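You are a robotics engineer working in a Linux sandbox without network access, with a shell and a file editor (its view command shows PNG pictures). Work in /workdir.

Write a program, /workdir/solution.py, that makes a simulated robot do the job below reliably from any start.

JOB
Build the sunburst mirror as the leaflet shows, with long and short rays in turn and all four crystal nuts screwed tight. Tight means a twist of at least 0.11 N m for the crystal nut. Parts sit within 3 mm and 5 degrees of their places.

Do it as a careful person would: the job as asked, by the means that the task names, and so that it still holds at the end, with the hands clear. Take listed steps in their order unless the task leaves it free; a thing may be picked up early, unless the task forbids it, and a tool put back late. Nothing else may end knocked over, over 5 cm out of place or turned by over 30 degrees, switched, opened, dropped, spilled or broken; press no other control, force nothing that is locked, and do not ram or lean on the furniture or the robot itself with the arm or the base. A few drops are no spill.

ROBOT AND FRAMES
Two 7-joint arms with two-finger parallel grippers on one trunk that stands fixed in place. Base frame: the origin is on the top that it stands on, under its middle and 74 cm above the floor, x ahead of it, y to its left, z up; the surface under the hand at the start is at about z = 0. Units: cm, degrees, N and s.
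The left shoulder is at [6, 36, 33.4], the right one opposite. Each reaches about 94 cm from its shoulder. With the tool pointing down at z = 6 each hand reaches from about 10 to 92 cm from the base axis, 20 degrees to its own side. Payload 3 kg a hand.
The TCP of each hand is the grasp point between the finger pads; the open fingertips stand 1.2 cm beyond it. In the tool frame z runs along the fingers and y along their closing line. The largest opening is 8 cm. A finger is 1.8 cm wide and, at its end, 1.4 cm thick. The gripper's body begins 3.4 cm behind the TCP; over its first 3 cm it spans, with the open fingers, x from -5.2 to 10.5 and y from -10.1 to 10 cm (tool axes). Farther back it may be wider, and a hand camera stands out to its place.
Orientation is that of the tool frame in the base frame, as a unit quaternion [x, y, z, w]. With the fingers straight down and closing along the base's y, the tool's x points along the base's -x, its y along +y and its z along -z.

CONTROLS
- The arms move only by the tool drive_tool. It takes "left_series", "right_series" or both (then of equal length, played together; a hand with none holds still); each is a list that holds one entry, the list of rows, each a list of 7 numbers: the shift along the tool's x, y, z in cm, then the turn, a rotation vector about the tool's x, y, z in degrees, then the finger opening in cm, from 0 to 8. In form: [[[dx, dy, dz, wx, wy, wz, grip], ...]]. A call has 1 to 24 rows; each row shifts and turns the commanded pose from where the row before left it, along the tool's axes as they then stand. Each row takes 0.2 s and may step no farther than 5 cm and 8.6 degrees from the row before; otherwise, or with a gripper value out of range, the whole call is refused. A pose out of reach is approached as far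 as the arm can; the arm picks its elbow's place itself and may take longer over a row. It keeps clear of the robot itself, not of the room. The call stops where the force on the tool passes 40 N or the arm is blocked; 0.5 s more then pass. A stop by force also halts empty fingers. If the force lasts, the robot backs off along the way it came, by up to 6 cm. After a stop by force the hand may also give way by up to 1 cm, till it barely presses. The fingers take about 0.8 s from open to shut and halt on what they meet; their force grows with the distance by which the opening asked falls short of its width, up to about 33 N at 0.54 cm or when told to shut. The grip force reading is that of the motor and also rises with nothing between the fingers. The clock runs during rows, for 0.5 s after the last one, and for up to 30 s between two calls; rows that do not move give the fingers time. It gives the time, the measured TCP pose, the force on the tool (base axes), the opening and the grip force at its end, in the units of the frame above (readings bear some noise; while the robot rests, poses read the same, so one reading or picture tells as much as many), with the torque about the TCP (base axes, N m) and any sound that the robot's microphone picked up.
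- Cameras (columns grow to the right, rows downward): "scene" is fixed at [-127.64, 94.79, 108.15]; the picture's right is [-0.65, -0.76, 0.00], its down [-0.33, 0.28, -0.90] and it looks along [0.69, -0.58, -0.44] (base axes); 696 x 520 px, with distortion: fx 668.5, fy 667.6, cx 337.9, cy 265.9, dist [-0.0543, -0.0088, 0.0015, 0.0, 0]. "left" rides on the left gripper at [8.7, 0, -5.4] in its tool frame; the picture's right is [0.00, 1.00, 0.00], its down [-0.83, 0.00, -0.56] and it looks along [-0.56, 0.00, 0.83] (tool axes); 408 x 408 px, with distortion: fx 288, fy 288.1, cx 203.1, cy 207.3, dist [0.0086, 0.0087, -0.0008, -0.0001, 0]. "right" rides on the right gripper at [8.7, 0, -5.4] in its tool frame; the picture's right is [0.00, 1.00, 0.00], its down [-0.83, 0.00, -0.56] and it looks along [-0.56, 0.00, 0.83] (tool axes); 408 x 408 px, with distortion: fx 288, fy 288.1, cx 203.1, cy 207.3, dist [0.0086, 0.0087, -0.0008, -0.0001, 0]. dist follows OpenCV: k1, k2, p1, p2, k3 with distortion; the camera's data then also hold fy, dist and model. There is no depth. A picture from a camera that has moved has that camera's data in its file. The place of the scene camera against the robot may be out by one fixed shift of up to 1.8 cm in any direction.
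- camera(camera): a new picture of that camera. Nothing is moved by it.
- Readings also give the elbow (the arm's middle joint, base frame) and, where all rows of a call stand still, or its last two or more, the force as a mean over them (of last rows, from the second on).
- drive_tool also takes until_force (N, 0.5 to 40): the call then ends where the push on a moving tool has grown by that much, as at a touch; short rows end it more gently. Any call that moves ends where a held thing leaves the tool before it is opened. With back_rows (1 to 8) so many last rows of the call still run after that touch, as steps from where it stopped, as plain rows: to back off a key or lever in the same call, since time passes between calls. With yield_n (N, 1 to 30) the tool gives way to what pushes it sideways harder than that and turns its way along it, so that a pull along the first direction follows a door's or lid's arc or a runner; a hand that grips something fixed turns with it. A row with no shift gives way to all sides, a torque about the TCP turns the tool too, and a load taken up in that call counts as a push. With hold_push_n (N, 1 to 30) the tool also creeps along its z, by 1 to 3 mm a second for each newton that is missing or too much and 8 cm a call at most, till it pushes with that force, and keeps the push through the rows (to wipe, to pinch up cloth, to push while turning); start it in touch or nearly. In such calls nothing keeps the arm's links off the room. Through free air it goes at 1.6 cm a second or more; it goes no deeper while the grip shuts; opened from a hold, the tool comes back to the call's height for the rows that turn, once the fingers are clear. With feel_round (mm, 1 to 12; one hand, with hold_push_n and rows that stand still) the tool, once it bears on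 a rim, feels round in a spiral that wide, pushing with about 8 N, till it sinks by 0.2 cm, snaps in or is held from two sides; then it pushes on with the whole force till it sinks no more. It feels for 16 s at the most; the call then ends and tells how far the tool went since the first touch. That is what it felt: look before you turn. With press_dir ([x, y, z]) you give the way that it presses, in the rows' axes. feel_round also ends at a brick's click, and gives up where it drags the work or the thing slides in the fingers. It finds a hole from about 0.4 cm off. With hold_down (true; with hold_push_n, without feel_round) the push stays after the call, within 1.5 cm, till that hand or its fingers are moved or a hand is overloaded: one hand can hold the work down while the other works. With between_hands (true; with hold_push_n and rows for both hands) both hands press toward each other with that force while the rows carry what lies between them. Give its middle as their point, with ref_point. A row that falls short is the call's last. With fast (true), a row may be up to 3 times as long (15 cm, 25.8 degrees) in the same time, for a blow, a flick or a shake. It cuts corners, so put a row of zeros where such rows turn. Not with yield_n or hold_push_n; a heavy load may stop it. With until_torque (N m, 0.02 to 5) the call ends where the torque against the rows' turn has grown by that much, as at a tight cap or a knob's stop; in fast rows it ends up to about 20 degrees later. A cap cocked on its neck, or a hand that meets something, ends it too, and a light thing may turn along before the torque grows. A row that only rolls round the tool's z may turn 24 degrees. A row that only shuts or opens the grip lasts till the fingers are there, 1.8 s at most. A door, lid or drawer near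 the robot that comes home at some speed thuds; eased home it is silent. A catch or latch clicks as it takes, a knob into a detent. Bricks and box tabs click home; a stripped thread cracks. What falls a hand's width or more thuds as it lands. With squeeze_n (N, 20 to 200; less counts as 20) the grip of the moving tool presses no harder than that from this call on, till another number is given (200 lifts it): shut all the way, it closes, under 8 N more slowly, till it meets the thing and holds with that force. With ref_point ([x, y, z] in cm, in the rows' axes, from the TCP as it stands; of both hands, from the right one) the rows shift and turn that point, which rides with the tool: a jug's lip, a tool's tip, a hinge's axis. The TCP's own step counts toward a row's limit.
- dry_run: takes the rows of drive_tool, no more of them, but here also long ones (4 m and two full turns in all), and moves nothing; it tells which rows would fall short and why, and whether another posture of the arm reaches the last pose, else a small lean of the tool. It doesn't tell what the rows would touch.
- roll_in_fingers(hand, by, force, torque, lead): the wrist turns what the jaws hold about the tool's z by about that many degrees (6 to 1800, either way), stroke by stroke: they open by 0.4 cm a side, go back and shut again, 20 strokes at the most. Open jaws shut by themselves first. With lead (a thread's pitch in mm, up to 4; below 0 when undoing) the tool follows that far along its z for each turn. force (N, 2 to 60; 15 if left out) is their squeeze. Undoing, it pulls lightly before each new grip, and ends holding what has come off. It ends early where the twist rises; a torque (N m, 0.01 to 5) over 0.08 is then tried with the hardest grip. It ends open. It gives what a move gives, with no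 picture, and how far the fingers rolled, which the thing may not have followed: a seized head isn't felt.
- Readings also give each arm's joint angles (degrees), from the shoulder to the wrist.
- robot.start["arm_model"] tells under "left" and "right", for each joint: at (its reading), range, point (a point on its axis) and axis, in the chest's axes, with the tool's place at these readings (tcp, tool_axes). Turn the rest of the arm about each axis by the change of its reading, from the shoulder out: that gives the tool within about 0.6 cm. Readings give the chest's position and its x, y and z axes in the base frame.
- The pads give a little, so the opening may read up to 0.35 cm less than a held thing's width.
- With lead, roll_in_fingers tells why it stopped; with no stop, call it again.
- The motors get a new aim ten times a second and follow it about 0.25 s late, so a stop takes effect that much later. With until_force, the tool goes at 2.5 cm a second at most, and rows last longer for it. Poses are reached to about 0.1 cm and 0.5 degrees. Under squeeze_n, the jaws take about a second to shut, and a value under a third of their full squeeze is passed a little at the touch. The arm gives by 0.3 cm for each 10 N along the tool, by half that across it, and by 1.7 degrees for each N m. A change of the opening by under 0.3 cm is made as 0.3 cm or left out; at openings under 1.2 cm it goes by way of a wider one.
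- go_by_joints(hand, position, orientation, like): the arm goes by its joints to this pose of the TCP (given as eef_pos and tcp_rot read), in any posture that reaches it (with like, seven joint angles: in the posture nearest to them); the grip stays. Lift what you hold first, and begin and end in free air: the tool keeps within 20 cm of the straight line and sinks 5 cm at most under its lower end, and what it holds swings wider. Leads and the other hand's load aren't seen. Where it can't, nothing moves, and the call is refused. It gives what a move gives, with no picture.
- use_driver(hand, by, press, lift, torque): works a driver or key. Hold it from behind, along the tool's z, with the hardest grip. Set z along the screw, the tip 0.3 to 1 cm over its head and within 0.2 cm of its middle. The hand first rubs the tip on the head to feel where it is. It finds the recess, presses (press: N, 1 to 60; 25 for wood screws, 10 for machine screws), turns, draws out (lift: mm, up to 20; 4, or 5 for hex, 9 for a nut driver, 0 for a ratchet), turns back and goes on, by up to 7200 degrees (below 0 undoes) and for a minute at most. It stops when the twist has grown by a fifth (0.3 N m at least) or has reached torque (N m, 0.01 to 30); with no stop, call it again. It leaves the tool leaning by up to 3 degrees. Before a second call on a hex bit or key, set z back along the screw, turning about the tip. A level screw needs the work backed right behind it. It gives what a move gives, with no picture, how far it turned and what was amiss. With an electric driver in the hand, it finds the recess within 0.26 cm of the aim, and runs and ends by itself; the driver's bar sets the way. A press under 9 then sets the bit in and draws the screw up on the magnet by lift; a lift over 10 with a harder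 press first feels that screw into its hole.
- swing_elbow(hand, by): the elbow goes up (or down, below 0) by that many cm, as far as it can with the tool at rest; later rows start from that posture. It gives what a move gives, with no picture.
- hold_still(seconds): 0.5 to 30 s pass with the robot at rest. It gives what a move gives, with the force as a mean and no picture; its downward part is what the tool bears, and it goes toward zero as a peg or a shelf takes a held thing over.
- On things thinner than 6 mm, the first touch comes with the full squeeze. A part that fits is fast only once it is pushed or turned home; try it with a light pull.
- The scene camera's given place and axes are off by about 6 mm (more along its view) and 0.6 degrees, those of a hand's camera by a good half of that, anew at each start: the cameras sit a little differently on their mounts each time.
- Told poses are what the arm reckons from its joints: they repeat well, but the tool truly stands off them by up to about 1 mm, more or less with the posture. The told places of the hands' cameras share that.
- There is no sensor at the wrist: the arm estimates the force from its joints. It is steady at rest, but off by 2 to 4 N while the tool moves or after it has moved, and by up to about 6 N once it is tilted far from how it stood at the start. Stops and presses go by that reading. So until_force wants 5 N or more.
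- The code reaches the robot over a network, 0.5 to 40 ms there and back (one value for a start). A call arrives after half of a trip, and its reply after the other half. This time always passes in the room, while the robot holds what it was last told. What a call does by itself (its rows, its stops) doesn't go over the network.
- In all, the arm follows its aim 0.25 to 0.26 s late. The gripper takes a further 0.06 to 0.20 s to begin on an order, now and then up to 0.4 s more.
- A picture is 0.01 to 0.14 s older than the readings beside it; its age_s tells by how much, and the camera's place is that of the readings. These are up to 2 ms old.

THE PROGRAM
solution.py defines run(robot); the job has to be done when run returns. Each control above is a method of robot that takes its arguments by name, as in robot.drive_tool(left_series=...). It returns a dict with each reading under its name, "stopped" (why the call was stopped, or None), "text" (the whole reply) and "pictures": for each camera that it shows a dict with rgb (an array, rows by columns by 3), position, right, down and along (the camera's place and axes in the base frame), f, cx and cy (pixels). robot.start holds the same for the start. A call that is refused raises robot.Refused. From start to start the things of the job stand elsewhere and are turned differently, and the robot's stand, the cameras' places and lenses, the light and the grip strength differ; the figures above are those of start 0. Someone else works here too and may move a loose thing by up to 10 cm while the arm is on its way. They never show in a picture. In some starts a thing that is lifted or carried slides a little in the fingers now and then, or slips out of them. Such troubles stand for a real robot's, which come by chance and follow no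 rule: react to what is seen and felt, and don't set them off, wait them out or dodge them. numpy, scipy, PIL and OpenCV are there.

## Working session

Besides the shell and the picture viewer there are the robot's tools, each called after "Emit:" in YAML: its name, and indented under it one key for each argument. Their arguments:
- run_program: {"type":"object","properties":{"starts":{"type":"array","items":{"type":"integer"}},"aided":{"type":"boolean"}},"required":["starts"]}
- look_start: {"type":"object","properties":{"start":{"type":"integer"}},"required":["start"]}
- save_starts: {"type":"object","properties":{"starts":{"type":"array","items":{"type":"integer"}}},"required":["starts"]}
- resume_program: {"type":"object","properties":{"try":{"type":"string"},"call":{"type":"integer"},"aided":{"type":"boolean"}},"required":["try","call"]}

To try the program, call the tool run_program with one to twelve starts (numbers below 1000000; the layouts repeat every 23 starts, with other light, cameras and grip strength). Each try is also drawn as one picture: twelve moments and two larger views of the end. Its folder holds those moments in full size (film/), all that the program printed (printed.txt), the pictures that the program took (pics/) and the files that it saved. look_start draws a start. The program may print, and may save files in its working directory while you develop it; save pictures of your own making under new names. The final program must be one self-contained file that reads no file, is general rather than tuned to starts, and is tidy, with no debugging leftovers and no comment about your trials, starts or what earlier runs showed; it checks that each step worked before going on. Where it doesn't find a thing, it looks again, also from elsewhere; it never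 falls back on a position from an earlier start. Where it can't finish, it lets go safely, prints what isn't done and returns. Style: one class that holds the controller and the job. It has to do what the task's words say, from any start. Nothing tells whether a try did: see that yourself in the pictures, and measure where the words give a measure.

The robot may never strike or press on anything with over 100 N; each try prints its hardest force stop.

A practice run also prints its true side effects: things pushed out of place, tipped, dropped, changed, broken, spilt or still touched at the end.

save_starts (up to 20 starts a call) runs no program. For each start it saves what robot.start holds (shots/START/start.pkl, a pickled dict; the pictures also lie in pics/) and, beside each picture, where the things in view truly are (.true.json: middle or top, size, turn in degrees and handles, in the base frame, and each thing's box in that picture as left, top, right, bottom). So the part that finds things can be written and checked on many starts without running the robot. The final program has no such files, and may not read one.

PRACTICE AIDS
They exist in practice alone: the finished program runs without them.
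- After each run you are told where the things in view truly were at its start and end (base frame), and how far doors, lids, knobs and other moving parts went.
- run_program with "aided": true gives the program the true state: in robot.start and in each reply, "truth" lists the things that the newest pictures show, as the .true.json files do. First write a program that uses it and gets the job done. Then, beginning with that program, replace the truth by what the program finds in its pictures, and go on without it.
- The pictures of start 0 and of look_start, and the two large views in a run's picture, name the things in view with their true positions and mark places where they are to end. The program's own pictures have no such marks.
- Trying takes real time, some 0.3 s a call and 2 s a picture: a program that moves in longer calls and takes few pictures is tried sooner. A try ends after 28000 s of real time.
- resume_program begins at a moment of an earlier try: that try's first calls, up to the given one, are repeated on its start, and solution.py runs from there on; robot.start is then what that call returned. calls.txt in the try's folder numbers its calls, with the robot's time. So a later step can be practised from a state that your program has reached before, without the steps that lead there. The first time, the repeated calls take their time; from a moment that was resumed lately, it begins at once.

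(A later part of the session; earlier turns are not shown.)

```bash
cd /workdir; sed -n 470,902p src/f_job.py
```

```text
            if not self.all_known():
                self.search(part.pose)
            return False
        options = ((grasp, part.pose @ grasp @ pose(z=HOVER), part.pose @ grasp)
                   for _, grasp in self.free_grasps(part, self.obstacles([part])))
        grasp = self.approach(options, APPROACH_OPENING[part.kind])
        if grasp is None and not self.free_up(part):
            raise RuntimeError(f"a {part.kind} lies where it can't be reached")
        if grasp is None or not self.recognise(part):
            return False
        goal = part.pose @ grasp
        if not (self.move(goal @ pose(z=2.2)) and self.lower(goal)):
            self.move(goal @ pose(z=HOVER))
            return False
        grip = np.linalg.solve(self.hand, part.pose)
        self.set_fingers(0)
        if abs(self.width - HELD_WIDTH[part.kind]) > 0.33:
            self.set_fingers(APPROACH_OPENING[part.kind])
            self.move(goal @ pose(z=HOVER))
            return False
        self.loose = without(self.loose, part)
        self.held, part.grip = part, np.linalg.inv(grasp)
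        part.grip[[0, 2], 3] = grip[[0, 2], 3]
        if part.kind in GEM_AT:
            part.grip = pose(*part.grip[:3, 3] * [1, 0, 1], pitch=-polar(self.arm, goal)[4])
        part.width = self.width
        self.move(goal @ pose(z=CARRY / goal[2, 2]), 1.2)
        return self.still_held()

    def still_held(self):
        """Whether the part is still between the fingers. If not, it is looked for."""
        if not self.slipped:
            return True
        self.held, place = None, self.hand @ self.held.grip
        self.move(raised(self.hand, 4), 2.0)
        self.search(place)
        return False

    def keep_out(self):
        """The cells of the map that the disc needs: its way to the work spot and the room around that."""
        points, start = map_points()[..., :2], self.disc.pose[:2, 3]
        way = self.spot[:2, 3] - start
        along = np.clip((points - start) @ way / max(way @ way, 1e-6), 0, 1)
        reach = WORK_ROOM if self.fitted else PLATE_RADIUS + 2.5
        return ((np.linalg.norm(points - start - along[..., None] * way, axis=-1) < reach)
                | (np.linalg.norm(points - self.spot[:2, 3], axis=-1) < WORK_ROOM))

    def parking_places(self, shun):
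        """Free poses on the table for the held part from which it is easy to take again, the nearest first."""
        part, heights, here = self.held, self.obstacles(), self.hand
        room, roomy = room_around((heights > 0) | self.keep_out() | shun), grown(heights, 0.75)
        beneath = levelled(np.linalg.inv(levelled(np.linalg.inv(part.grip))))
        hemmed, options = np.maximum(12 - room_around(self.ground > 5), 0), []
        for radius, bearing, turn in itertools.product(range(34, 70, 2), range(-100, 101, 2), range(-50, 51, 25)):
            hand = from_polar(self.arm, radius, bearing, 0, turn)
            options.append((distance(hand, here) + 0.5 * distance(hand, self.spot) + 0.05 * abs(turn)
                            + 2 * hemmed[map_cells(hand[:3, 3])], hand))
        offered = []
        for _, hand in sorted(options, key=lambda option: option[0]):
            place = hand @ beneath
            goal = place @ np.linalg.inv(part.grip)
            if (room[map_cells(carry(place, underside(part.kind)))].min() > 2.0
                    and all(distance(place, other) > 4 for other in offered)
                    and self.is_free([goal, raised(goal, HOVER)], roomy, APPROACH_OPENING[part.kind])
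                    and self.grasp_cost(part.kind, place, roomy) < 10):
                offered.append(place)
                yield place

    def park(self, shun=False):
        """Put the held part down on a free spot of the table."""
        part = self.held
        place = self.approach((place, *(raised(place, height) @ np.linalg.inv(part.grip) for height in (CARRY, 0, 9)))
                              for place in self.parking_places(shun))
        if not self.still_held():
            return
        if place is None:
            raise RuntimeError(f"there is no room to put down a {part.kind}")
        self.measure_held(self.look())
        self.move(raised(place, 1.0) @ np.linalg.inv(part.grip))
        self.lower(raised(place, -0.03) @ np.linalg.inv(part.grip), 0.25)
        if self.still_held():
            part.pose = place
            self.loose.append(part)
            self.release()

    def release(self):
        kind, self.held = self.held.kind, None
        self.set_fingers(APPROACH_OPENING[kind])
        self.move(raised(self.hand, HOVER - 1), 2.5)

    def measure_held(self, view):
        """Measure how the part sits in the fingers, where it may have slid. False if it can't be made out."""
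        part = self.held
        guesses = [(0, 0.06, 1), (0, 0.3, 1), (0, 0.1, 6), (0.4, 0.3, 3), (-0.4, 0.3, 3)]
        fit = first_good(fit_edges([view], part.kind, view.hand @ pose(x=shift) @ part.grip, (0.3, 0.3, slid, tipped, tipped, 2),
                                   (10, 6, 4, 2.5, 2)) for shift, slid, tipped in guesses)
        if fit.quality < 0.6:
            return False
        part.grip = np.linalg.solve(view.hand, fit.pose)
        return True

    def free_up(self, part, *waiting):
        """For a part that can't be gripped, move a neighbour away or draw the part out. False if neither helps."""
        neighbours = [other for other in without(self.loose, part) if runs_into(footprint(part), other, 3)]
        if self.grasp_cost(part.kind, part.pose, self.obstacles([part] + neighbours)) < NO_GRASP <= self.effort(part):
            if self.clear_away(neighbours, footprint(part), part, *waiting):
                return True
        plans = sorted(itertools.islice(self.drags(part), 10 if part.kind in GEM_AT else 0), key=lambda plan: len(plan[3]))
        for touch, shift, swept, blockers in plans[:3] if waiting else plans:
            if self.clear_away(blockers, swept, part, *waiting) if blockers else self.draw_out(part, touch, shift):
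                return True
        return not waiting and any(self.draw_out(part, touch, shift) for touch, shift, _, _ in plans)

    def clear_away(self, parts, points, *waiting):
        """Take a step toward moving parts away from some points. False if that can't be done."""
        if len(without(parts, *waiting)) < len(parts):
            return False
        part = min(parts, key=self.effort)
        if self.effort(part) >= NO_GRASP:
            return self.free_up(part, *waiting)
        zone = np.zeros(MAP_SHAPE)
        zone[map_cells(points[points[:, 2] < 4])] = 1
        if self.pick(part):
            self.park(grown(zone, 3) > 0)
        return True

    def fingertip_touches(self, ray, heights):
        """Poses of the shut hand that press a fingertip on a ray, the most upright first."""
        touches = []
        for pitch, x, turn in itertools.product((10, -10, 22, -20, 32, 42, 50), (2.3, 3.6, 0.9, -0.6),
                                                (0, -20, 20, -40, 40, -65, 65)):
            spot = ray.pose @ pose(x, 0, RAY_TOP)
            tip = pose(*spot[:3, 3], polar(self.arm, spot)[1] + turn, pitch)
            touch = tip @ pose(-0.9 * np.sign(pitch), 0, 1.2)
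            if self.is_free([touch @ pose(z=height) for height in np.linspace(0, HOVER, 6)], heights, 0):
                touches.append((abs(pitch) + 8 * abs(x - 2.3) + 0.15 * abs(turn), touch))
        return [touch for _, touch in sorted(touches, key=lambda option: option[0])]

    def drags(self, ray):
        """Ways to draw a ray to where it is easy to grip, or else away from the arm's base, the shortest first.

        Each is the touch, the shift, the points that ray and hand pass, and the loose parts in their way.
        """
        fixed, others = self.obstacles(self.loose), without(self.loose, ray)
        touches, roomy, options = self.fingertip_touches(ray, fixed)[:12], grown(fixed, 0.75), []
        for angle, length in itertools.product(range(0, 360, 15), range(4, 26, 3)):
            shift = pose(*carry(pose(yaw=angle), [length, 0, 0]))
            swept = np.vstack([footprint(ray) + shift[:3, 3] * done / length for done in np.arange(2, length + 0.1, 0.5)])
            if not fixed[map_cells(swept)].any():
                options.append((length + 20 * sum(runs_into(swept, part, 1.0) for part in others), shift, swept))
        options.sort(key=lambda option: option[0])
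        for helps in (lambda place: self.grasp_cost(ray.kind, place, roomy) < 28,
                      lambda place: distance(ray.pose, self.arm.base) + 3.5 < distance(place, self.arm.base) < 26):
            for _, shift, swept in (option for option in options[:80] if touches and helps(option[1] @ ray.pose)):
                plans = []
                for touch in touches:
                    path = through(touch @ pose(z=HOVER), touch, shift @ touch, shift @ touch @ pose(z=HOVER))
                    points = np.vstack([swept] + [carry(place, hand_points(0)) for place in path])
                    plans.append(([part for part in others if runs_into(points, part, 0.8)], touch, path, points))
                for blockers, touch, path, points in sorted(plans, key=lambda plan: len(plan[0])):
                    if self.is_free(path, fixed, 0):
                        yield touch, shift, points, blockers
                        break

    def draw_out(self, ray, touch, shift):
        """Press a fingertip on a ray and draw it along. False if the arm can't get there."""
        if not self.approach([(True, touch @ pose(z=HOVER), touch, shift @ touch)], 0):
            return False
        touch = np.linalg.solve(ray.pose, touch)
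        if self.recognise(ray):
            touch = ray.pose @ touch
            self.move(raised(touch, 0.3), 2.0)
            press = dict(hold_push_n=8.0, press_dir=(-(touch @ HAND_TO_TOOL)[2, :3]).tolist())
            self.drive([self.hand], rests=6, **press)
            self.move(shift @ self.hand, 1.0, **press)
            ray.pose = pose(*(self.hand - touch)[:2, 3]) @ ray.pose
            self.move(self.hand @ pose(z=HOVER))
            self.relocate(ray)
        return True

    # -------------------------------------------------------------- the disc

    def in_the_way(self):
        zone = self.keep_out()
        return [part for part in self.loose if zone[map_cells(footprint(part))].any()]

    def suits(self, place, room, slack=0.0):
        return (WORK_RADIUS[0] - slack <= distance(place, self.arm.base) <= WORK_RADIUS[1] + slack
                and room[map_cells(place[:3, 3])] >= WORK_ROOM - slack)

    def choose_spot(self, room):
        """The spot with room for the whole sunburst that takes the least clearing and sliding."""
        start, best = self.disc.pose, (np.inf, None)
        least = min(room[map_cells(start[:3, 3])] - 0.5, WORK_ROOM - 2 if self.fitted else PLATE_RADIUS + 1)
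        points = [footprint(part) for part in self.loose]
        for radius, bearing in itertools.product(np.arange(*WORK_RADIUS, 1.5), range(-90, 91, 2)):
            spot = levelled(from_polar(self.arm, radius + 0.5, bearing, 0))
            way = np.linspace(start[:3, 3], spot[:3, 3], 20)
            if self.suits(spot, room) and room[map_cells(way)].min() >= least:
                gaps = [np.linalg.norm(corners[:, None] - way, axis=-1).min(0) for corners in points]
                cost = (sum(gap[-1] < WORK_ROOM or gap.min() < PLATE_RADIUS + 2.5 for gap in gaps)
                        + 0.05 * distance(start, spot) - 0.3 * min(room[map_cells(spot[:3, 3])], WORK_ROOM + 2))
                best = min(best, (cost, spot), key=lambda option: option[0])
        if best[1] is None:
            raise RuntimeError("there is no room to build the mirror")
        return best[1]

    def slide_disc(self):
        """Pull the disc by a leading stud toward the work spot, with a finger squarely behind the stud."""
        way = self.spot[:3, 3] - levelled(self.disc.pose)[:3, 3]
        heading, heights, options = way / np.linalg.norm(way), self.obstacles(self.assembly()), []
        trailed = 1 - np.exp(-np.linalg.norm(way) / 20)
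        for angle, pitch, side, askew in itertools.product(STUD_ANGLES, (0, 12, 22, 32), (90, -90), range(-60, 61, 15)):
            stud = self.disc.pose @ stud_at(angle)
            lever = (stud[:3, 3] - self.disc.pose[:3, 3]) / STUD_CIRCLE
            lead = lever @ heading
            lever = (1 - trailed) * lever + trailed * heading
            end = self.spot[:3, 3] + STUD_CIRCLE * lever / np.linalg.norm(lever)
            yaw = np.degrees(np.arctan2(way[1], way[0])) + side + askew
            grasp, goal = (pose(*point[:2], STUD_TOP + 0.15, yaw, pitch) for point in (stud[:3, 3], end))
            if lead > 0:
                options.append((abs(askew) + 0.5 * pitch - 60 * lead + 0.1 * abs(polar(self.arm, grasp)[3]),
                                angle, grasp, goal))
        chosen = self.approach((((angle, grasp, goal), grasp @ pose(z=HOVER), grasp, goal)
                                for _, angle, grasp, goal in sorted(options, key=lambda option: option[0])
                                if self.is_free(straight(goal, grasp) + [grasp @ pose(z=HOVER)], heights, 2.0)),
                               APPROACH_OPENING["disc"])
        if chosen is None:
            raise RuntimeError("the disc can't be slid to where there is room")
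        if not self.track_disc(self.look()):
            return
        angle, grasp, goal = chosen
        grasp[:2, 3] = (self.disc.pose @ stud_at(angle))[:2, 3]
        if self.move(grasp @ pose(z=2)) and self.lower(grasp):
            self.set_fingers(0)
            if self.width > 0.2:
                self.move(raised(goal, 0.1), 0.8)
                self.disc.pose = pose(*(self.hand[:3, 3] - grasp[:3, 3])) @ self.disc.pose
            self.set_fingers(APPROACH_OPENING["disc"])
        self.move(self.hand @ pose(z=HOVER))

    def place_disc(self):
        """See to it that the disc stands within reach, with room for its rays."""
        room = room_around(self.ground > 0)
        for _ in range(40):
            if not self.all_known():
                self.search(self.hand)
            if self.suits(self.disc.pose, room, 1.3):
                self.spot = levelled(self.disc.pose)
            elif self.spot is None or not self.suits(self.spot, room):
                self.spot = self.choose_spot(room)
            blockers = self.in_the_way()
            if blockers:
                if self.pick(min(blockers, key=self.effort)):
                    self.park()
            elif distance(self.spot, self.disc.pose) > 0.01:
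                self.slide_disc()
                self.find_disc()
            else:
                return
        raise RuntimeError("no room could be made for the mirror")

    def effort(self, part):
        """How awkward it is to fetch a loose part."""
        return self.grasp_cost(part.kind, part.pose, self.obstacles([part])) + 0.2 * distance(part.pose, self.hand)

    # -------------------------------------------------------------- building

    def free_seats(self):
        """The free seats for the held part that the hand has room at, the handiest first."""
        part, heights = self.held, self.obstacles(self.assembly())
        wrist, options = polar(self.arm, self.hand)[3], []
        for seat in seats(part.kind):
            goal = self.above(seat, 0)
            if any(other.kind == part.kind and distance(other.seat, seat) < 1 for other in self.fitted):
                continue
            if part.kind == "mirror" and min(distance(goal, self.disc.pose @ stud_at(a)) for a in STUD_ANGLES) < 3.6:
                continue
            if self.is_free([goal, raised(goal, 4)], heights, APPROACH_OPENING[part.kind]):
                options.append((abs(polar(self.arm, goal)[3] - wrist / 2), seat))
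        return [seat for _, seat in sorted(options, key=lambda option: option[0])]

    def above(self, seat, height):
        """The hand's pose that holds its part so high above a seat."""
        return raised(self.disc.pose @ seat, height) @ np.linalg.inv(self.held.grip)

    def line_up(self, seat, height, tolerance):
        """Steer the held part by sight until it stands right above its seat. False if that fails."""
        for _ in range(4):
            view = self.look()
            if not (self.measure_held(view) and self.track_disc(view)):
                return False
            miss = offset(raised(self.disc.pose @ seat, height), self.hand @ self.held.grip)
            if np.linalg.norm(miss[:2]) < tolerance and abs(miss[2]) < 0.3 and np.linalg.norm(miss[3:]) < 1.5:
                return True
            self.move(self.above(seat, height), 1.5)
            tolerance += 0.05
        return False

    def sink(self, seat):
        """Lower the lined-up part onto its seat, feeling for the way in if it hangs. False if it doesn't get there."""
        part = self.held
        rest = THREAD_LENGTH if part.kind == "nut" else 0

        def is_down():
            return offset(self.disc.pose @ seat, self.hand @ part.grip)[2] - rest < 0.17

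        stops = [self.above(seat, rest - 0.08)]
        if part.kind in GEM_AT:
            stops[:0] = self.above(seat @ HUB_CLEARANCE, 1.1), self.above(seat, 0.95)
        self.drive(through(self.hand, *stops, step=0.08), 0.17, until_force=7.0)
        if not (is_down() or self.slipped):
            self.drive([self.hand], rests=4, hold_push_n=6.0, feel_round=2.5,
                       press_dir=(-(self.hand @ HAND_TO_TOOL)[2, :3]).tolist())
        return is_down() and not self.slipped and (part.kind == "nut" or self.is_seated(self.look(), part.kind, seat))

    def turn_nut(self, nut, turns):
        """Turn the nut between the fingers, by some turns at the most. True as soon as it holds the twist."""
        station = self.hand
        for _ in range(turns):
            self.call("roll_in_fingers", hand=self.side, by=360.0, force=15.0, torque=TWIST, lead=10 * THREAD_PITCH)
            self.opening = APPROACH_OPENING["nut"]
            nut.turned += abs(self.reading["fingers rolled"])
            if self.reading["stopped"]:
                return "twist" in self.reading["stopped"]
            self.move(pose(*station[:2, 3], self.nut_station(nut)[2, 3], yaw_of(self.hand)))
        return False

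    def nut_station(self, nut):
        """Where the hand stands to turn a nut on its stud, with the fingertips above the bezel."""
        return raised(self.disc.pose @ nut.seat, NUT_GRIP + max(0.1, THREAD_LENGTH - THREAD_PITCH * nut.turned / 360))

    def tighten(self, nut):
        """Turn a nut until it holds the twist. True if it did so without having moved."""
        bearing, heights = polar(self.arm, self.nut_station(nut))[1], self.obstacles(self.assembly())
        goals = [pose(*self.nut_station(nut)[:3, 3], bearing + self.arm.sense * turn) for turn in (0, 45, -45, 90)]
        if not self.approach(((True, raised(goal, 3), goal) for goal in goals
                              if self.is_free([goal], heights, APPROACH_OPENING["nut"])), APPROACH_OPENING["nut"]):
            return False
        if not self.track_disc(self.look()):
            self.find_disc()
            return False
        goal, before = pose(*self.nut_station(nut)[:3, 3], yaw_of(self.hand)), nut.turned
        holds = self.move(raised(goal, 2.5)) and self.lower(goal) and self.turn_nut(nut, 3)
        self.move(raised(self.hand, 3), 2.5)
        return holds and nut.turned - before < 40

    def tighten_nuts(self):
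        """Go over the nuts crosswise until all four, one after the other, hold the twist without moving."""
        nuts = sorted((part for part in self.fitted if part.kind == "nut"), key=lambda nut: yaw_of(nut.seat))
        in_a_row = 0
        for nut in [nuts[index] for index in (0, 2, 1, 3)] * 6:
            in_a_row = in_a_row + 1 if self.tighten(nut) else 0
            if in_a_row == len(nuts):
                return
        raise RuntimeError("the nuts would not get tight")

    def put_in(self):
        """Put the held part on its seat and check that it sits there."""
        part = self.held
        if part.kind == "nut" and tilt_of(part.grip) > 4:
            return self.park()
        if part.kind in GEM_AT:
            outsides, high, close, aside = (2.5, 0), CARRY + 0.2 - PLATE_TOP, 1.55, HUB_CLEARANCE
        else:
            outsides, high = (0,), STUD_TOP + 1.0 - seats(part.kind)[0][2, 3]
            close, aside = high - 0.55, np.eye(4)
        entries = [(seat, seat @ pose(x=outside)) for seat in self.free_seats() for outside in outsides]
        chosen = self.approach(((seat, entry), self.above(entry, high), self.above(seat, 0), self.above(seat, HOVER))
                               for seat, entry in entries)
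        if not self.still_held():
            return
        if chosen is None:
            return self.park()
        seat, entry = chosen
        if self.line_up(entry, high, 0.4):
            for _ in range(3):
                self.move(self.above(seat @ aside, close), 1.5)
                if self.slipped or not self.line_up(seat @ aside, close, 0.12):
                    break
                if self.sink(seat):
                    part.seat, part.turned = seat, 0
                    self.fitted.append(part)
                    if part.kind == "nut":
                        self.turn_nut(part, LOOSE_TURNS)
                    self.release()
                    return self.check_seated(part)
            if not self.slipped:
                self.drive(through(self.hand, self.above(seat, high), self.above(entry, high)), 1.5)
        if self.still_held():
            self.park()
        self.find_disc()

    def is_seated(self, view, kind, seat):
        """Whether a picture shows a part on its seat."""
        hub = carry(self.disc.pose, prism(((HUB_RADIUS, 0), (HUB_RADIUS, HUB_TOP))))
        fit = fit_edges([view], kind, self.disc.pose @ seat, (0.3, 0.3, 0.03, 0.2, 0.2, 3), (7, 4, 2.5, 2),
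                        [hub] if kind in GEM_AT else ())
        return fit.quality > 0.55 and distance(fit.pose, self.disc.pose @ seat) < 0.27

    def check_seated(self, part):
        view = self.look()
        return self.track_disc(view) and self.is_seated(view, part.kind, part.seat)

    def add(self, kind):
        """Bring one more part of a kind to its place."""
        wanted = len(self.fitted) + 1
        for _ in range(14):
            if kind in GEM_AT:
                self.place_disc()
            if not self.all_known():
                self.search(self.hand)
            if self.pick(min((part for part in self.loose if part.kind == kind), key=self.effort)):
                self.put_in()
            if len(self.fitted) == wanted:
                return
        raise RuntimeError(f"a {kind} would not go in")

    def build(self):
        self.choose_arm()
        self.survey()
        self.calibrate_close()
        self.place_disc()
        self.calibrate_close()
        for kind, count in KIT.items():
            for _ in range(count):
                self.add(kind)
        self.tighten_nuts()
        self.rise()


def run(robot):
    SunburstBuilder(robot).build()
```

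```bash
cd /workdir; cat src/c_vision.py
```

```text
# -------------------------------------------------------------------- vision

def make_view(picture, hand, opening):
    """A picture with its camera's data, its colour features and a mask of what the fingers leave clear."""
    left, _, right = np.linalg.svd(np.array([picture["right"], picture["down"], picture["along"]], float).T)
    told = pose(*picture["position"])
    told[:3, :3] = left @ right
    rgb = np.asarray(picture["rgb"], np.float32)
    red, green, blue = np.log(cv2.GaussianBlur(rgb, (0, 0), 1.0) + 4).transpose(2, 0, 1)
    sharp = cv2.GaussianBlur(rgb, (0, 0), 0.7)
    grey = sharp.mean(2, keepdims=True)
    view = SimpleNamespace(told=told, camera=told, hand=hand, opening=opening, size=rgb.shape[:2],
                           focal=np.array([picture["f"], picture.get("fy", picture["f"])]),
                           centre=np.array([picture["cx"], picture["cy"]]),
                           distortion=picture.get("dist", (0, 0, 0, 0, 0)),
                           image=grey + 2 * (sharp - grey),
                           tones=np.dstack([blue - red, green - (red + blue) / 2, green]))
    set_mount(view, np.eye(4))
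    return view


def set_mount(view, error):
    view.camera = view.told @ error
    view.clear = ~covered(view, [carry(view.hand, corners) for corners in finger_solids(view.opening)], 4)


def finger_solids(opening):
    half = opening / 2
    tip = box((-1.0, 1.0), (half - 0.1, half + 1.45), (-1.25, 1.0))
    shank = np.vstack([box((-1.0, 1.0), (half + 0.6, half + 1.7), [0.6]),
                       box((-1.3, 1.3), (half + 0.6, half + 3.3), [3.6])])
    return [corners * [1, side, 1] for corners in (tip, shank) for side in (1, -1)]


def project(view, points):
    seen = (np.asarray(points) - view.camera[:3, 3]) @ view.camera[:3, :3]
    depth = np.maximum(seen[..., 2], 1e-3)
    x, y = np.clip(seen[..., 0] / depth, -3, 3), np.clip(seen[..., 1] / depth, -3, 3)
    k1, k2, p1, p2, k3 = view.distortion
    square = np.minimum(x * x + y * y, 1.5)
    gain = 1 + square * (k1 + square * (k2 + square * k3))
    return np.stack([x * gain + 2 * p1 * x * y + p2 * (square + 2 * x * x),
                     y * gain + p1 * (square + 2 * y * y) + 2 * p2 * x * y], -1) * view.focal + view.centre


def in_frame(view, pixels, margin):
    return ((pixels > margin) & (pixels < np.array(view.size)[::-1] - margin)).all(-1)


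def sample(image, pixels, outside=0.0):
    """Interpolated values of an image at an array of pixel positions."""
    flat = np.float32(pixels).reshape(-1, 2)
    padded = np.vstack([flat, np.zeros((1000 - len(flat) % 1000, 2), np.float32)]).reshape(-1, 1000, 2)
    values = cv2.remap(np.float32(image), padded, None, cv2.INTER_LINEAR, borderValue=(outside,) * 4)
    return values.reshape(-1, *image.shape[2:])[:len(flat)].reshape(np.shape(pixels)[:-1] + image.shape[2:])


def disk(radius):
    return cv2.getStructuringElement(cv2.MORPH_ELLIPSE, (2 * round(radius) + 1,) * 2)


def covered(view, bodies, margin=0):
    """Mask of the pixels on which convex bodies lie."""
    mask = np.zeros(view.size, np.uint8)
    for corners in bodies:
        cv2.fillConvexPoly(mask, cv2.convexHull(np.int32(project(view, corners).round())), 1)
    return cv2.dilate(mask, disk(margin)) > 0


def placed_solids(parts):
    return [carry(part.pose, corners) for part in parts for corners in solids(part.kind)]


def table_tone(views):
    """The commonest colour in pictures that look down on the table."""
    tones = np.vstack([view.tones[::3, ::3][view.clear[::3, ::3]] for view in views])
    tones = tones[tones[:, 0] > np.percentile(tones[:, 0], 95) - 0.1]
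    return np.median(tones, 0)


def ramp(values, zero, one):
    return np.clip((values - zero) / (one - zero), 0, 1)


def classify(view, tone):
    """Give a view maps, from 0 to 1, of the colours that matter, as they differ from the table's.

    Silver and crystal may mirror the table, so "filled" also takes in what is hemmed by sharp edges.
    """
    blueness, greenness, light = (view.tones - np.float32(tone)).transpose(2, 0, 1)
    blue = ramp(blueness, 0.1, 0.22)
    solid = np.maximum.reduce([ramp(blueness, -0.075, -0.135), blue, ramp(abs(greenness), 0.05, 0.1)])
    if (solid < 0.2).mean() > 0.05:
        light = light - np.median(light[solid < 0.2])
    pink = ramp(greenness, -0.17, -0.27)
    warm = ramp(blueness, -0.3, -0.45) * (1 - pink)
    grey = solid * (1 - warm) * (1 - pink) * (1 - blue)
    slope = np.linalg.norm(np.hypot(*np.gradient(cv2.GaussianBlur(view.image, (0, 0), 0.7), axis=(0, 1))), axis=2)
    grain = np.percentile(slope, 35)
    outlined = cv2.morphologyEx(ramp(slope, 3 * grain + 2, 4 * grain + 5), cv2.MORPH_CLOSE,
                                disk(0.7 * view.focal[0] / view.camera[2, 3]))
    filled = np.maximum(solid, cv2.erode(outlined, disk(2)))
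    view.maps = dict(table=1 - solid, solid=solid, bare=1 - filled, filled=filled, blue=blue, pink=pink, warm=warm,
                     grey=grey, dark=grey * ramp(light, -0.1, -0.35))


def colour_at(view, colour, points, hidden=None):
    """Values of a colour map at points in space; NaN where they can't be seen."""
    visible = view.clear if hidden is None else view.clear & ~hidden
    return sample(np.where(visible, view.maps[colour], np.nan), project(view, points), np.nan)


def share(values, axis=-1):
    """Mean of the values that were seen; 0 where fewer than half were."""
    seen = np.isfinite(values)
    return np.where(seen.mean(axis) >= 0.5, np.nansum(values, axis) / np.maximum(seen.sum(axis), 1), 0)


def ground_grid(view, z, cell, reach=36.0):
    """Points of a level grid around the spot that the camera looks at."""
    eye, along = view.camera[:3, 3], view.camera[:3, 2]
    middle = eye + along * (z - eye[2]) / along[2]
    steps = np.arange(-1, 1, cell / min(reach, 1.1 * eye[2] + 4)) * min(reach, 1.1 * eye[2] + 4)
    return np.stack(np.broadcast_arrays(middle[0] + steps[:, None], middle[1] + steps[None], z), -1)


def ring_share(values, inner, outer, cell):
    """For each cell of a grid, the mean over a ring around it, where half of the ring was seen."""
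    steps = np.arange(-int(outer / cell) - 1, int(outer / cell) + 2) * cell
    radius = np.hypot(steps[:, None], steps[None])
    kernel = np.float32((radius >= inner) & (radius <= outer))
    kernel /= kernel.sum()
    seen = cv2.filter2D(np.float32(np.isfinite(values)), -1, kernel, borderType=cv2.BORDER_CONSTANT)
    total = cv2.filter2D(np.nan_to_num(values), -1, kernel, borderType=cv2.BORDER_CONSTANT)
    return np.where(seen > 0.5, total / np.maximum(seen, 0.5), 0)


def peaks(score, least, apart):
    """Indices of the local maxima of a grid, best first."""
    score, found = score.copy(), []
    while score.max() > least and len(found) < 30:
        row, column = np.unravel_index(score.argmax(), score.shape)
        found.append((row, column))
        score[max(0, row - apart):row + apart + 1, max(0, column - apart):column + apart + 1] = -np.inf
    return found


# Round parts are told by the colours of rings around their middle: (colour,
# inner radius, outer radius, least share). Each list begins with the height.
RING_PATTERNS = {
    "disc": (0.5, ("dark", 7.8, 9.8, 0.45), ("table", 10.8, 12.0, 0.35), ("solid", 0, 9.8, 0.75),
             ("warm", 2.5, 6.2, 0.25)),
    "mirror": (0.7, ("warm", 4.0, 5.1, 0.7), ("table", 5.9, 6.8, 0.55), ("solid", 0, 3.3, 0.55)),
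    "bezel": (0.8, ("warm", 5.0, 6.9, 0.3), ("solid", 5.0, 6.9, 0.8), ("table", 0, 3.7, 0.7),
              ("table", 7.9, 8.8, 0.5)),
    "nut": (2.1, ("filled", 0, 0.85, 0.7), ("grey", 0, 0.85, 0.2), ("table", 1.45, 2.0, 0.55),
            ("bare", 1.7, 2.5, 0.45)),
}


def find_round(view, kind, hidden=None):
    """Rough poses of round parts of one kind."""
    z, *pattern = RING_PATTERNS[kind]
    cell = 0.125 if kind == "nut" else 0.2
    grid = ground_grid(view, z, cell)
    score, good = 0, True
    for colour, inner, outer, least in pattern:
        part = ring_share(colour_at(view, colour, grid, hidden), inner, outer, cell)
        score, good = score + part, good & (part > least)
    return [pose(*grid[index][:2]) for index in peaks(score * good, 0.1, int(pattern[0][2] * 2 / cell))]


def find_rays(view, kind):
    """Rough poses of rays: a gem of the right colour, with a bar of the right length leading from it."""
    cell, gem = 0.125, GEM_AT[kind]
    grid = ground_grid(view, 0.7, cell)
    colour = colour_at(view, GEM_COLOUR[kind], grid)
    score = ring_share(colour, 0.35, 0.8, cell) - ring_share(colour, 1.2, 1.7, cell)
    along = np.linspace(RAY_START + 0.3, gem - 1.2, 24)
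    bar = box(along, (-0.15, 0.15), [0.7]) - [gem, 0, 0]
    flanks = np.vstack([box(along, (-1.5, 1.5), [0.6]), box([RAY_START - 1.0], np.linspace(-0.5, 0.5, 12), [0.6])])
    flanks -= [gem, 0, 0]
    yaws = np.arange(0, 360, 1.5)
    turns = Rotation.from_euler("z", yaws[:, None], degrees=True).as_matrix().transpose(0, 2, 1)
    found = []
    for index in peaks(score, 0.2, 10):
        middle = grid[index] * [1, 1, 0]
        filled, solid, warm = (share(colour_at(view, colour, middle + bar @ turns)) for colour in ("filled", "solid", "warm"))
        beside, fringe = (share(colour_at(view, colour, middle + flanks @ turns)) for colour in ("solid", "filled"))
        gold = warm if kind == "long ray" else -warm
        fit = filled + 0.25 * solid + 0.5 * gold - 0.25 * (beside + fringe)
        best = ndimage.uniform_filter1d(fit, 7, mode="wrap").argmax()
        if filled[best] > 0.7 and gold[best] > -0.4 and beside[best] < 0.45:
            found.append(pose(*middle[:2], 0, yaws[best]) @ pose(x=-gem))
    return found


def edge_profiles(view, edges, place, steps, hidden):
    """Strength of the picture's edges across a model's edges: (usable, pixels, normals, strengths)."""
    points = carry(place, edges[:, :3])
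    pixels = project(view, points)
    tangents = project(view, points + 0.01 * edges[:, 3:] @ place[:3, :3].T) - pixels
    normals = tangents[:, ::-1] * [1, -1] / np.maximum(np.linalg.norm(tangents, axis=1, keepdims=True), 1e-9)
    visible = view.clear if hidden is None else view.clear & ~hidden
    usable = (sample(visible, pixels) > 0.99) & in_frame(view, pixels, 6)
    line = pixels[:, None] + normals[:, None] * steps[:, None]
    change = sample(view.image, line + 0.7 * normals[:, None]) - sample(view.image, line - 0.7 * normals[:, None])
    return usable, pixels, normals, np.linalg.norm(change, axis=-1)


def eye_in(view, place):
    return np.linalg.solve(place, view.camera[:, 3])[:3]


def pixels_per_cm(view, place):
    return view.focal[0] / np.linalg.norm(eye_in(view, place))


def best_match(view, kind, places, hidden=None):
    """Of several poses of a part, the one whose edges show best."""
    scores = []
    for place in places:
        usable, _, _, strength = edge_profiles(view, edges_of(kind, eye_in(view, place)), place,
                                               np.array([-1.0, 0.0, 1.0]), hidden)
        scores.append(np.minimum(strength.max(1), 12 if kind == "nut" else 30)[usable].sum() / (usable.sum() + 5))
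    return places[int(np.argmax(scores))]


def match_edges(view, edges, place, reach, hidden):
    """Pair a model's edge points with edges in a picture: (count in view, points, pixels, normals)."""
    steps = np.arange(-reach - 0.5, reach + 0.75, 0.5)
    usable, pixels, normals, strength = edge_profiles(view, edges, place, steps, hidden)
    before, here, after = strength[:, :-2], strength[:, 1:-1], strength[:, 2:]
    merit = np.where((here >= before) & (here > after) & (here > 5),
                     np.sqrt(here) * (1 - 0.5 * (steps[1:-1] / (reach + 0.5)) ** 2), 0)
    index = np.arange(len(edges)), merit.argmax(1)
    shift = steps[index[1] + 1] + 0.25 * (before - after)[index] / np.minimum((before - 2 * here + after)[index], -1e-6)
    found = usable & (merit[index] > 0)
    return usable.sum(), edges[found, :3], (pixels + normals * shift[:, None])[found], normals[found]


def fit_edges(views, kind, start, spread, reaches=(6, 4, 2.5, 2), hiding=(), riders=(), mount=None):
    """Fit a part's edges to pictures.

    spread says how far the pose may be off along and about the part's own axes. hiding lists bodies that
    may stand in front of it. riders are things that sit on the part, as (kind, seats, hiding). If the camera's
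    mount error is given, that is fitted as well. The result holds the pose, the mount error, the count of
    edge points in view and the share of them that were found.
    """
    spread = np.r_[spread, 0.4, 0.4, 0.8, 0.5, 0.5, 0.5] if mount is not None else np.array(spread, float)
    change = np.zeros(6) if mount is None else np.r_[np.zeros(6), offset(np.eye(4), mount)]
    layers = [(view, name, seats, covered(view, bodies, 2)) for view in views
              for name, seats, bodies in [(kind, [np.eye(4)], hiding), *riders] if seats]

    def settle(values):
        if mount is not None:
            for view in views:
                view.camera = view.told @ nudge(values[6:])
        return start @ nudge(values)

    def misses(values):
        place = settle(values)
        return np.concatenate([((project(view, carry(place, points)) - targets) * normals).sum(1)
                               for view, _, points, targets, normals in matches])

    for reach in reaches:
        place, matches = settle(change), []
        for view, name, seats, hidden in layers:
            edges = np.vstack([moved(edges_of(name, eye_in(view, place @ seat)), seat) for seat in seats])
            matches.append((view, *match_edges(view, edges, place, reach, hidden)))
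        for _ in range(4):
            miss = misses(change)
            slopes = np.stack([(misses(change + step) - miss) * 1e3 for step in np.eye(len(change)) * 1e-3], 1)
            scale = max(0.5, reach / 4)
            weight = 1 / (1 + (miss / scale) ** 2) / (3 * scale) ** 2
            change -= np.linalg.solve(slopes.T @ (slopes * weight[:, None]) + np.diag(spread ** -2.0),
                                      slopes.T @ (miss * weight) + change * spread ** -2.0)
    count = sum(match[1] for match in matches)
    return SimpleNamespace(pose=settle(change), count=count, quality=(abs(misses(change)) < 1.2).sum() / max(count, 10),
                           mount=None if mount is None else nudge(change[6:]))


def first_good(fits):
    """The first of a series of fits that is beyond doubt; failing that, the best. Ties go to the earlier one."""
    best = next(fits)
    while best.quality < 0.85 and (fit := next(fits, None)):
        if fit.quality > best.quality + 0.05:
            best = fit
    return best


TURN_PERIOD = {"disc": 30, "bezel": 90, "nut": 45}


def orient_bezel(view, place):
    """The turn of the bezel at which its holes show, with plain metal instead of crystals on both sides."""
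    roughness = np.minimum(np.hypot(*np.gradient(view.image, axis=(0, 1))).sum(2), 25)
    roughness[~view.clear] = np.nan
    rim, plain = ring(BEZEL_HOLE, BEZEL_FLOOR, 12), box((-0.35, 0, 0.35), (-0.85, -0.65, 0.65, 0.85), [BEZEL_FLOOR])
    turns, scores = [place @ pose(yaw=angle) for angle in np.arange(0, 90, 1.5)], []
    for turned in turns:
        holes = np.array([carry(turned @ stud_at(angle), np.vstack([rim, plain])) for angle in STUD_ANGLES])
        values = sample(roughness, project(view, holes), np.nan)
        scores.append(np.sum(share(values[:, :len(rim)]) - 1.5 * share(values[:, len(rim):])))
    return turns[np.argmax(scores)]


def fit_rough(view, kind, place, hiding=(), height_spread=0.01):
    """Sharpen the rough pose of a part that lies on the table."""
    hidden, scale, reaches = covered(view, hiding, 2), pixels_per_cm(view, place), (3, 2, 2)
    if kind == "nut":
        shifts = box(np.linspace(-0.9, 0.9, 10), np.linspace(-0.9, 0.9, 10), [0])
        place = best_match(view, kind, [place @ pose(*shift) for shift in shifts], hidden)
        reaches = (max(1.2, 0.15 * scale), 1.5, 1.5)
    elif kind in GEM_AT:
        place = fit_edges([view], kind, place, (0.05, 1, 0.01, 0.01, 0.01, 8), (6, 3), hiding).pose
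        place = best_match(view, kind, [place @ pose(x=shift) for shift in np.arange(-0.72, 0.73, 0.08)], hidden)
    if kind not in GEM_AT:
        first = reaches[:2] if kind == "nut" else (0.35 * scale + 1, 3)
        place = fit_edges([view], kind, place, (1, 1, height_spread, 0.01, 0.01, 0.01), first, hiding).pose
    if kind == "bezel":
        place = orient_bezel(view, place)
    elif kind in TURN_PERIOD:
        turns = [place @ pose(yaw=angle) for angle in np.linspace(0, TURN_PERIOD[kind], 15, endpoint=False)]
        place = best_match(view, kind, turns, hidden)
    return fit_edges([view], kind, place, (1, 1, height_spread, 0.01, 0.01, 8), reaches, hiding)


def calibrate(views, place, mount):
    """Fit the camera's mount error and the disc's pose to pictures of the bare disc, taking in one at a time."""
    for count in range(1, len(views) + 1):
        fit = fit_edges(views[:count], "disc", levelled(place), (1, 1, 0.01, 0.01, 0.01, 8), (10, 7, 5, 3, 2, 2),
                        mount=mount)
        place, mount = fit.pose, fit.mount
    return fit


def presence(view, part, others=()):
    """How well a part's shape stands out from the table: 1 at best; None where the view can't tell."""
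    bodies = placed_solids([part])
    scale = pixels_per_cm(view, part.pose)
    inside = covered(view, bodies)
    around = covered(view, bodies, round(0.8 * scale) + 1) & ~covered(view, bodies, round(0.2 * scale) + 1)
    if part.kind == "bezel":
        hole = covered(view, [carry(part.pose, ring(BEZEL_INNER - 0.2, 0.3))])
        inside &= ~hole
        around |= hole & covered(view, [carry(part.pose, ring(WALL_INNER - 0.2, WALL_TOP))])
    visible = view.clear & ~covered(view, placed_solids(others), 2)
    framed = min(in_frame(view, project(view, points), 2).mean() for points in (np.vstack(bodies), footprint(part)))
    if framed < 0.8 or (inside & visible).sum() < 0.7 * inside.sum() or (around & visible).sum() < 20:
        return None
    return view.maps["filled"][inside & visible].mean() - view.maps["solid"][around & visible].mean()


def find_parts(views, kind, others=()):
    """Parts of one kind that lie on the table and agree with all the views."""
    sightings = []
    hiding = placed_solids(others)
    for view in views:
        rough = find_rays(view, kind) if kind in GEM_AT else find_round(view, kind, covered(view, hiding, 1))
        for place in rough:
            if (presence(view, SimpleNamespace(kind=kind, pose=place), others) or 0) > 0.4:
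                fit = fit_rough(view, kind, place, hiding)
                part = SimpleNamespace(kind=kind, pose=levelled(fit.pose), quality=fit.quality)
                part.score = presence(view, part, others) or 0
                sightings.append(part)
    found = []
    for part in sorted(sightings, key=lambda part: -part.quality - part.score):
        if part.quality > 0.5 and all(distance(part.pose, other.pose) > 1.4 for other in found):
            scores = [score for score in (presence(view, part, others) for view in views) if score is not None]
            part.score = np.mean(scores) if scores else 0
            if part.score > 0.6:
                found.append(part)
    return found


def orient_bare_disc(views, place):
    """Of the twelve turns that fit the disc's slots, the one that also fits its studs."""
    turns = [place @ pose(yaw=angle) for angle in range(0, 360, 30)]
    return max(turns, key=lambda turned: sum(stud_feet(view, turned) for view in views))


def stud_feet(view, place):
    """How little of the wedges' brass shows where the studs should stand."""
    feet = carry(place, ring(STUD_CIRCLE, WEDGE_TOP + 0.2, 4, phase=STUD_ANGLES[0]))
    return np.median(sample(view.tones[..., 0], project(view, feet)))


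def orient_disc(view, place, fitted):
    """Sharpen a rough pose of the disc. Its rays give the turn; of equal turns, the least is taken."""
    rays = [part for part in fitted if part.kind in GEM_AT]
    if not rays:
        return orient_bare_disc([view], levelled(fit_rough(view, "disc", place).pose))
    middle = [carry(place, prism(((WALL_OUTER + 0.5, 0), (WALL_OUTER + 0.5, STUD_TOP))))]
    place = fit_edges([view], "disc", place, (1, 1, 0.01, 0.01, 0.01, 0.01), (8, 5, 3), middle).pose
    scores = {}
    for angle in range(-180, 180):
        turned = place @ pose(yaw=angle)
        gems = [share(colour_at(view, GEM_COLOUR[ray.kind],
                                carry(turned @ ray.seat, ring(0.65, 0.8, 8, x=GEM_AT[ray.kind])))) for ray in rays]
        scores[angle] = np.mean(gems) - abs(angle) / 600 + (stud_feet(view, turned) if len(rays) == len(fitted) else 0)
    return levelled(place @ pose(yaw=max(scores, key=scores.get)))
```

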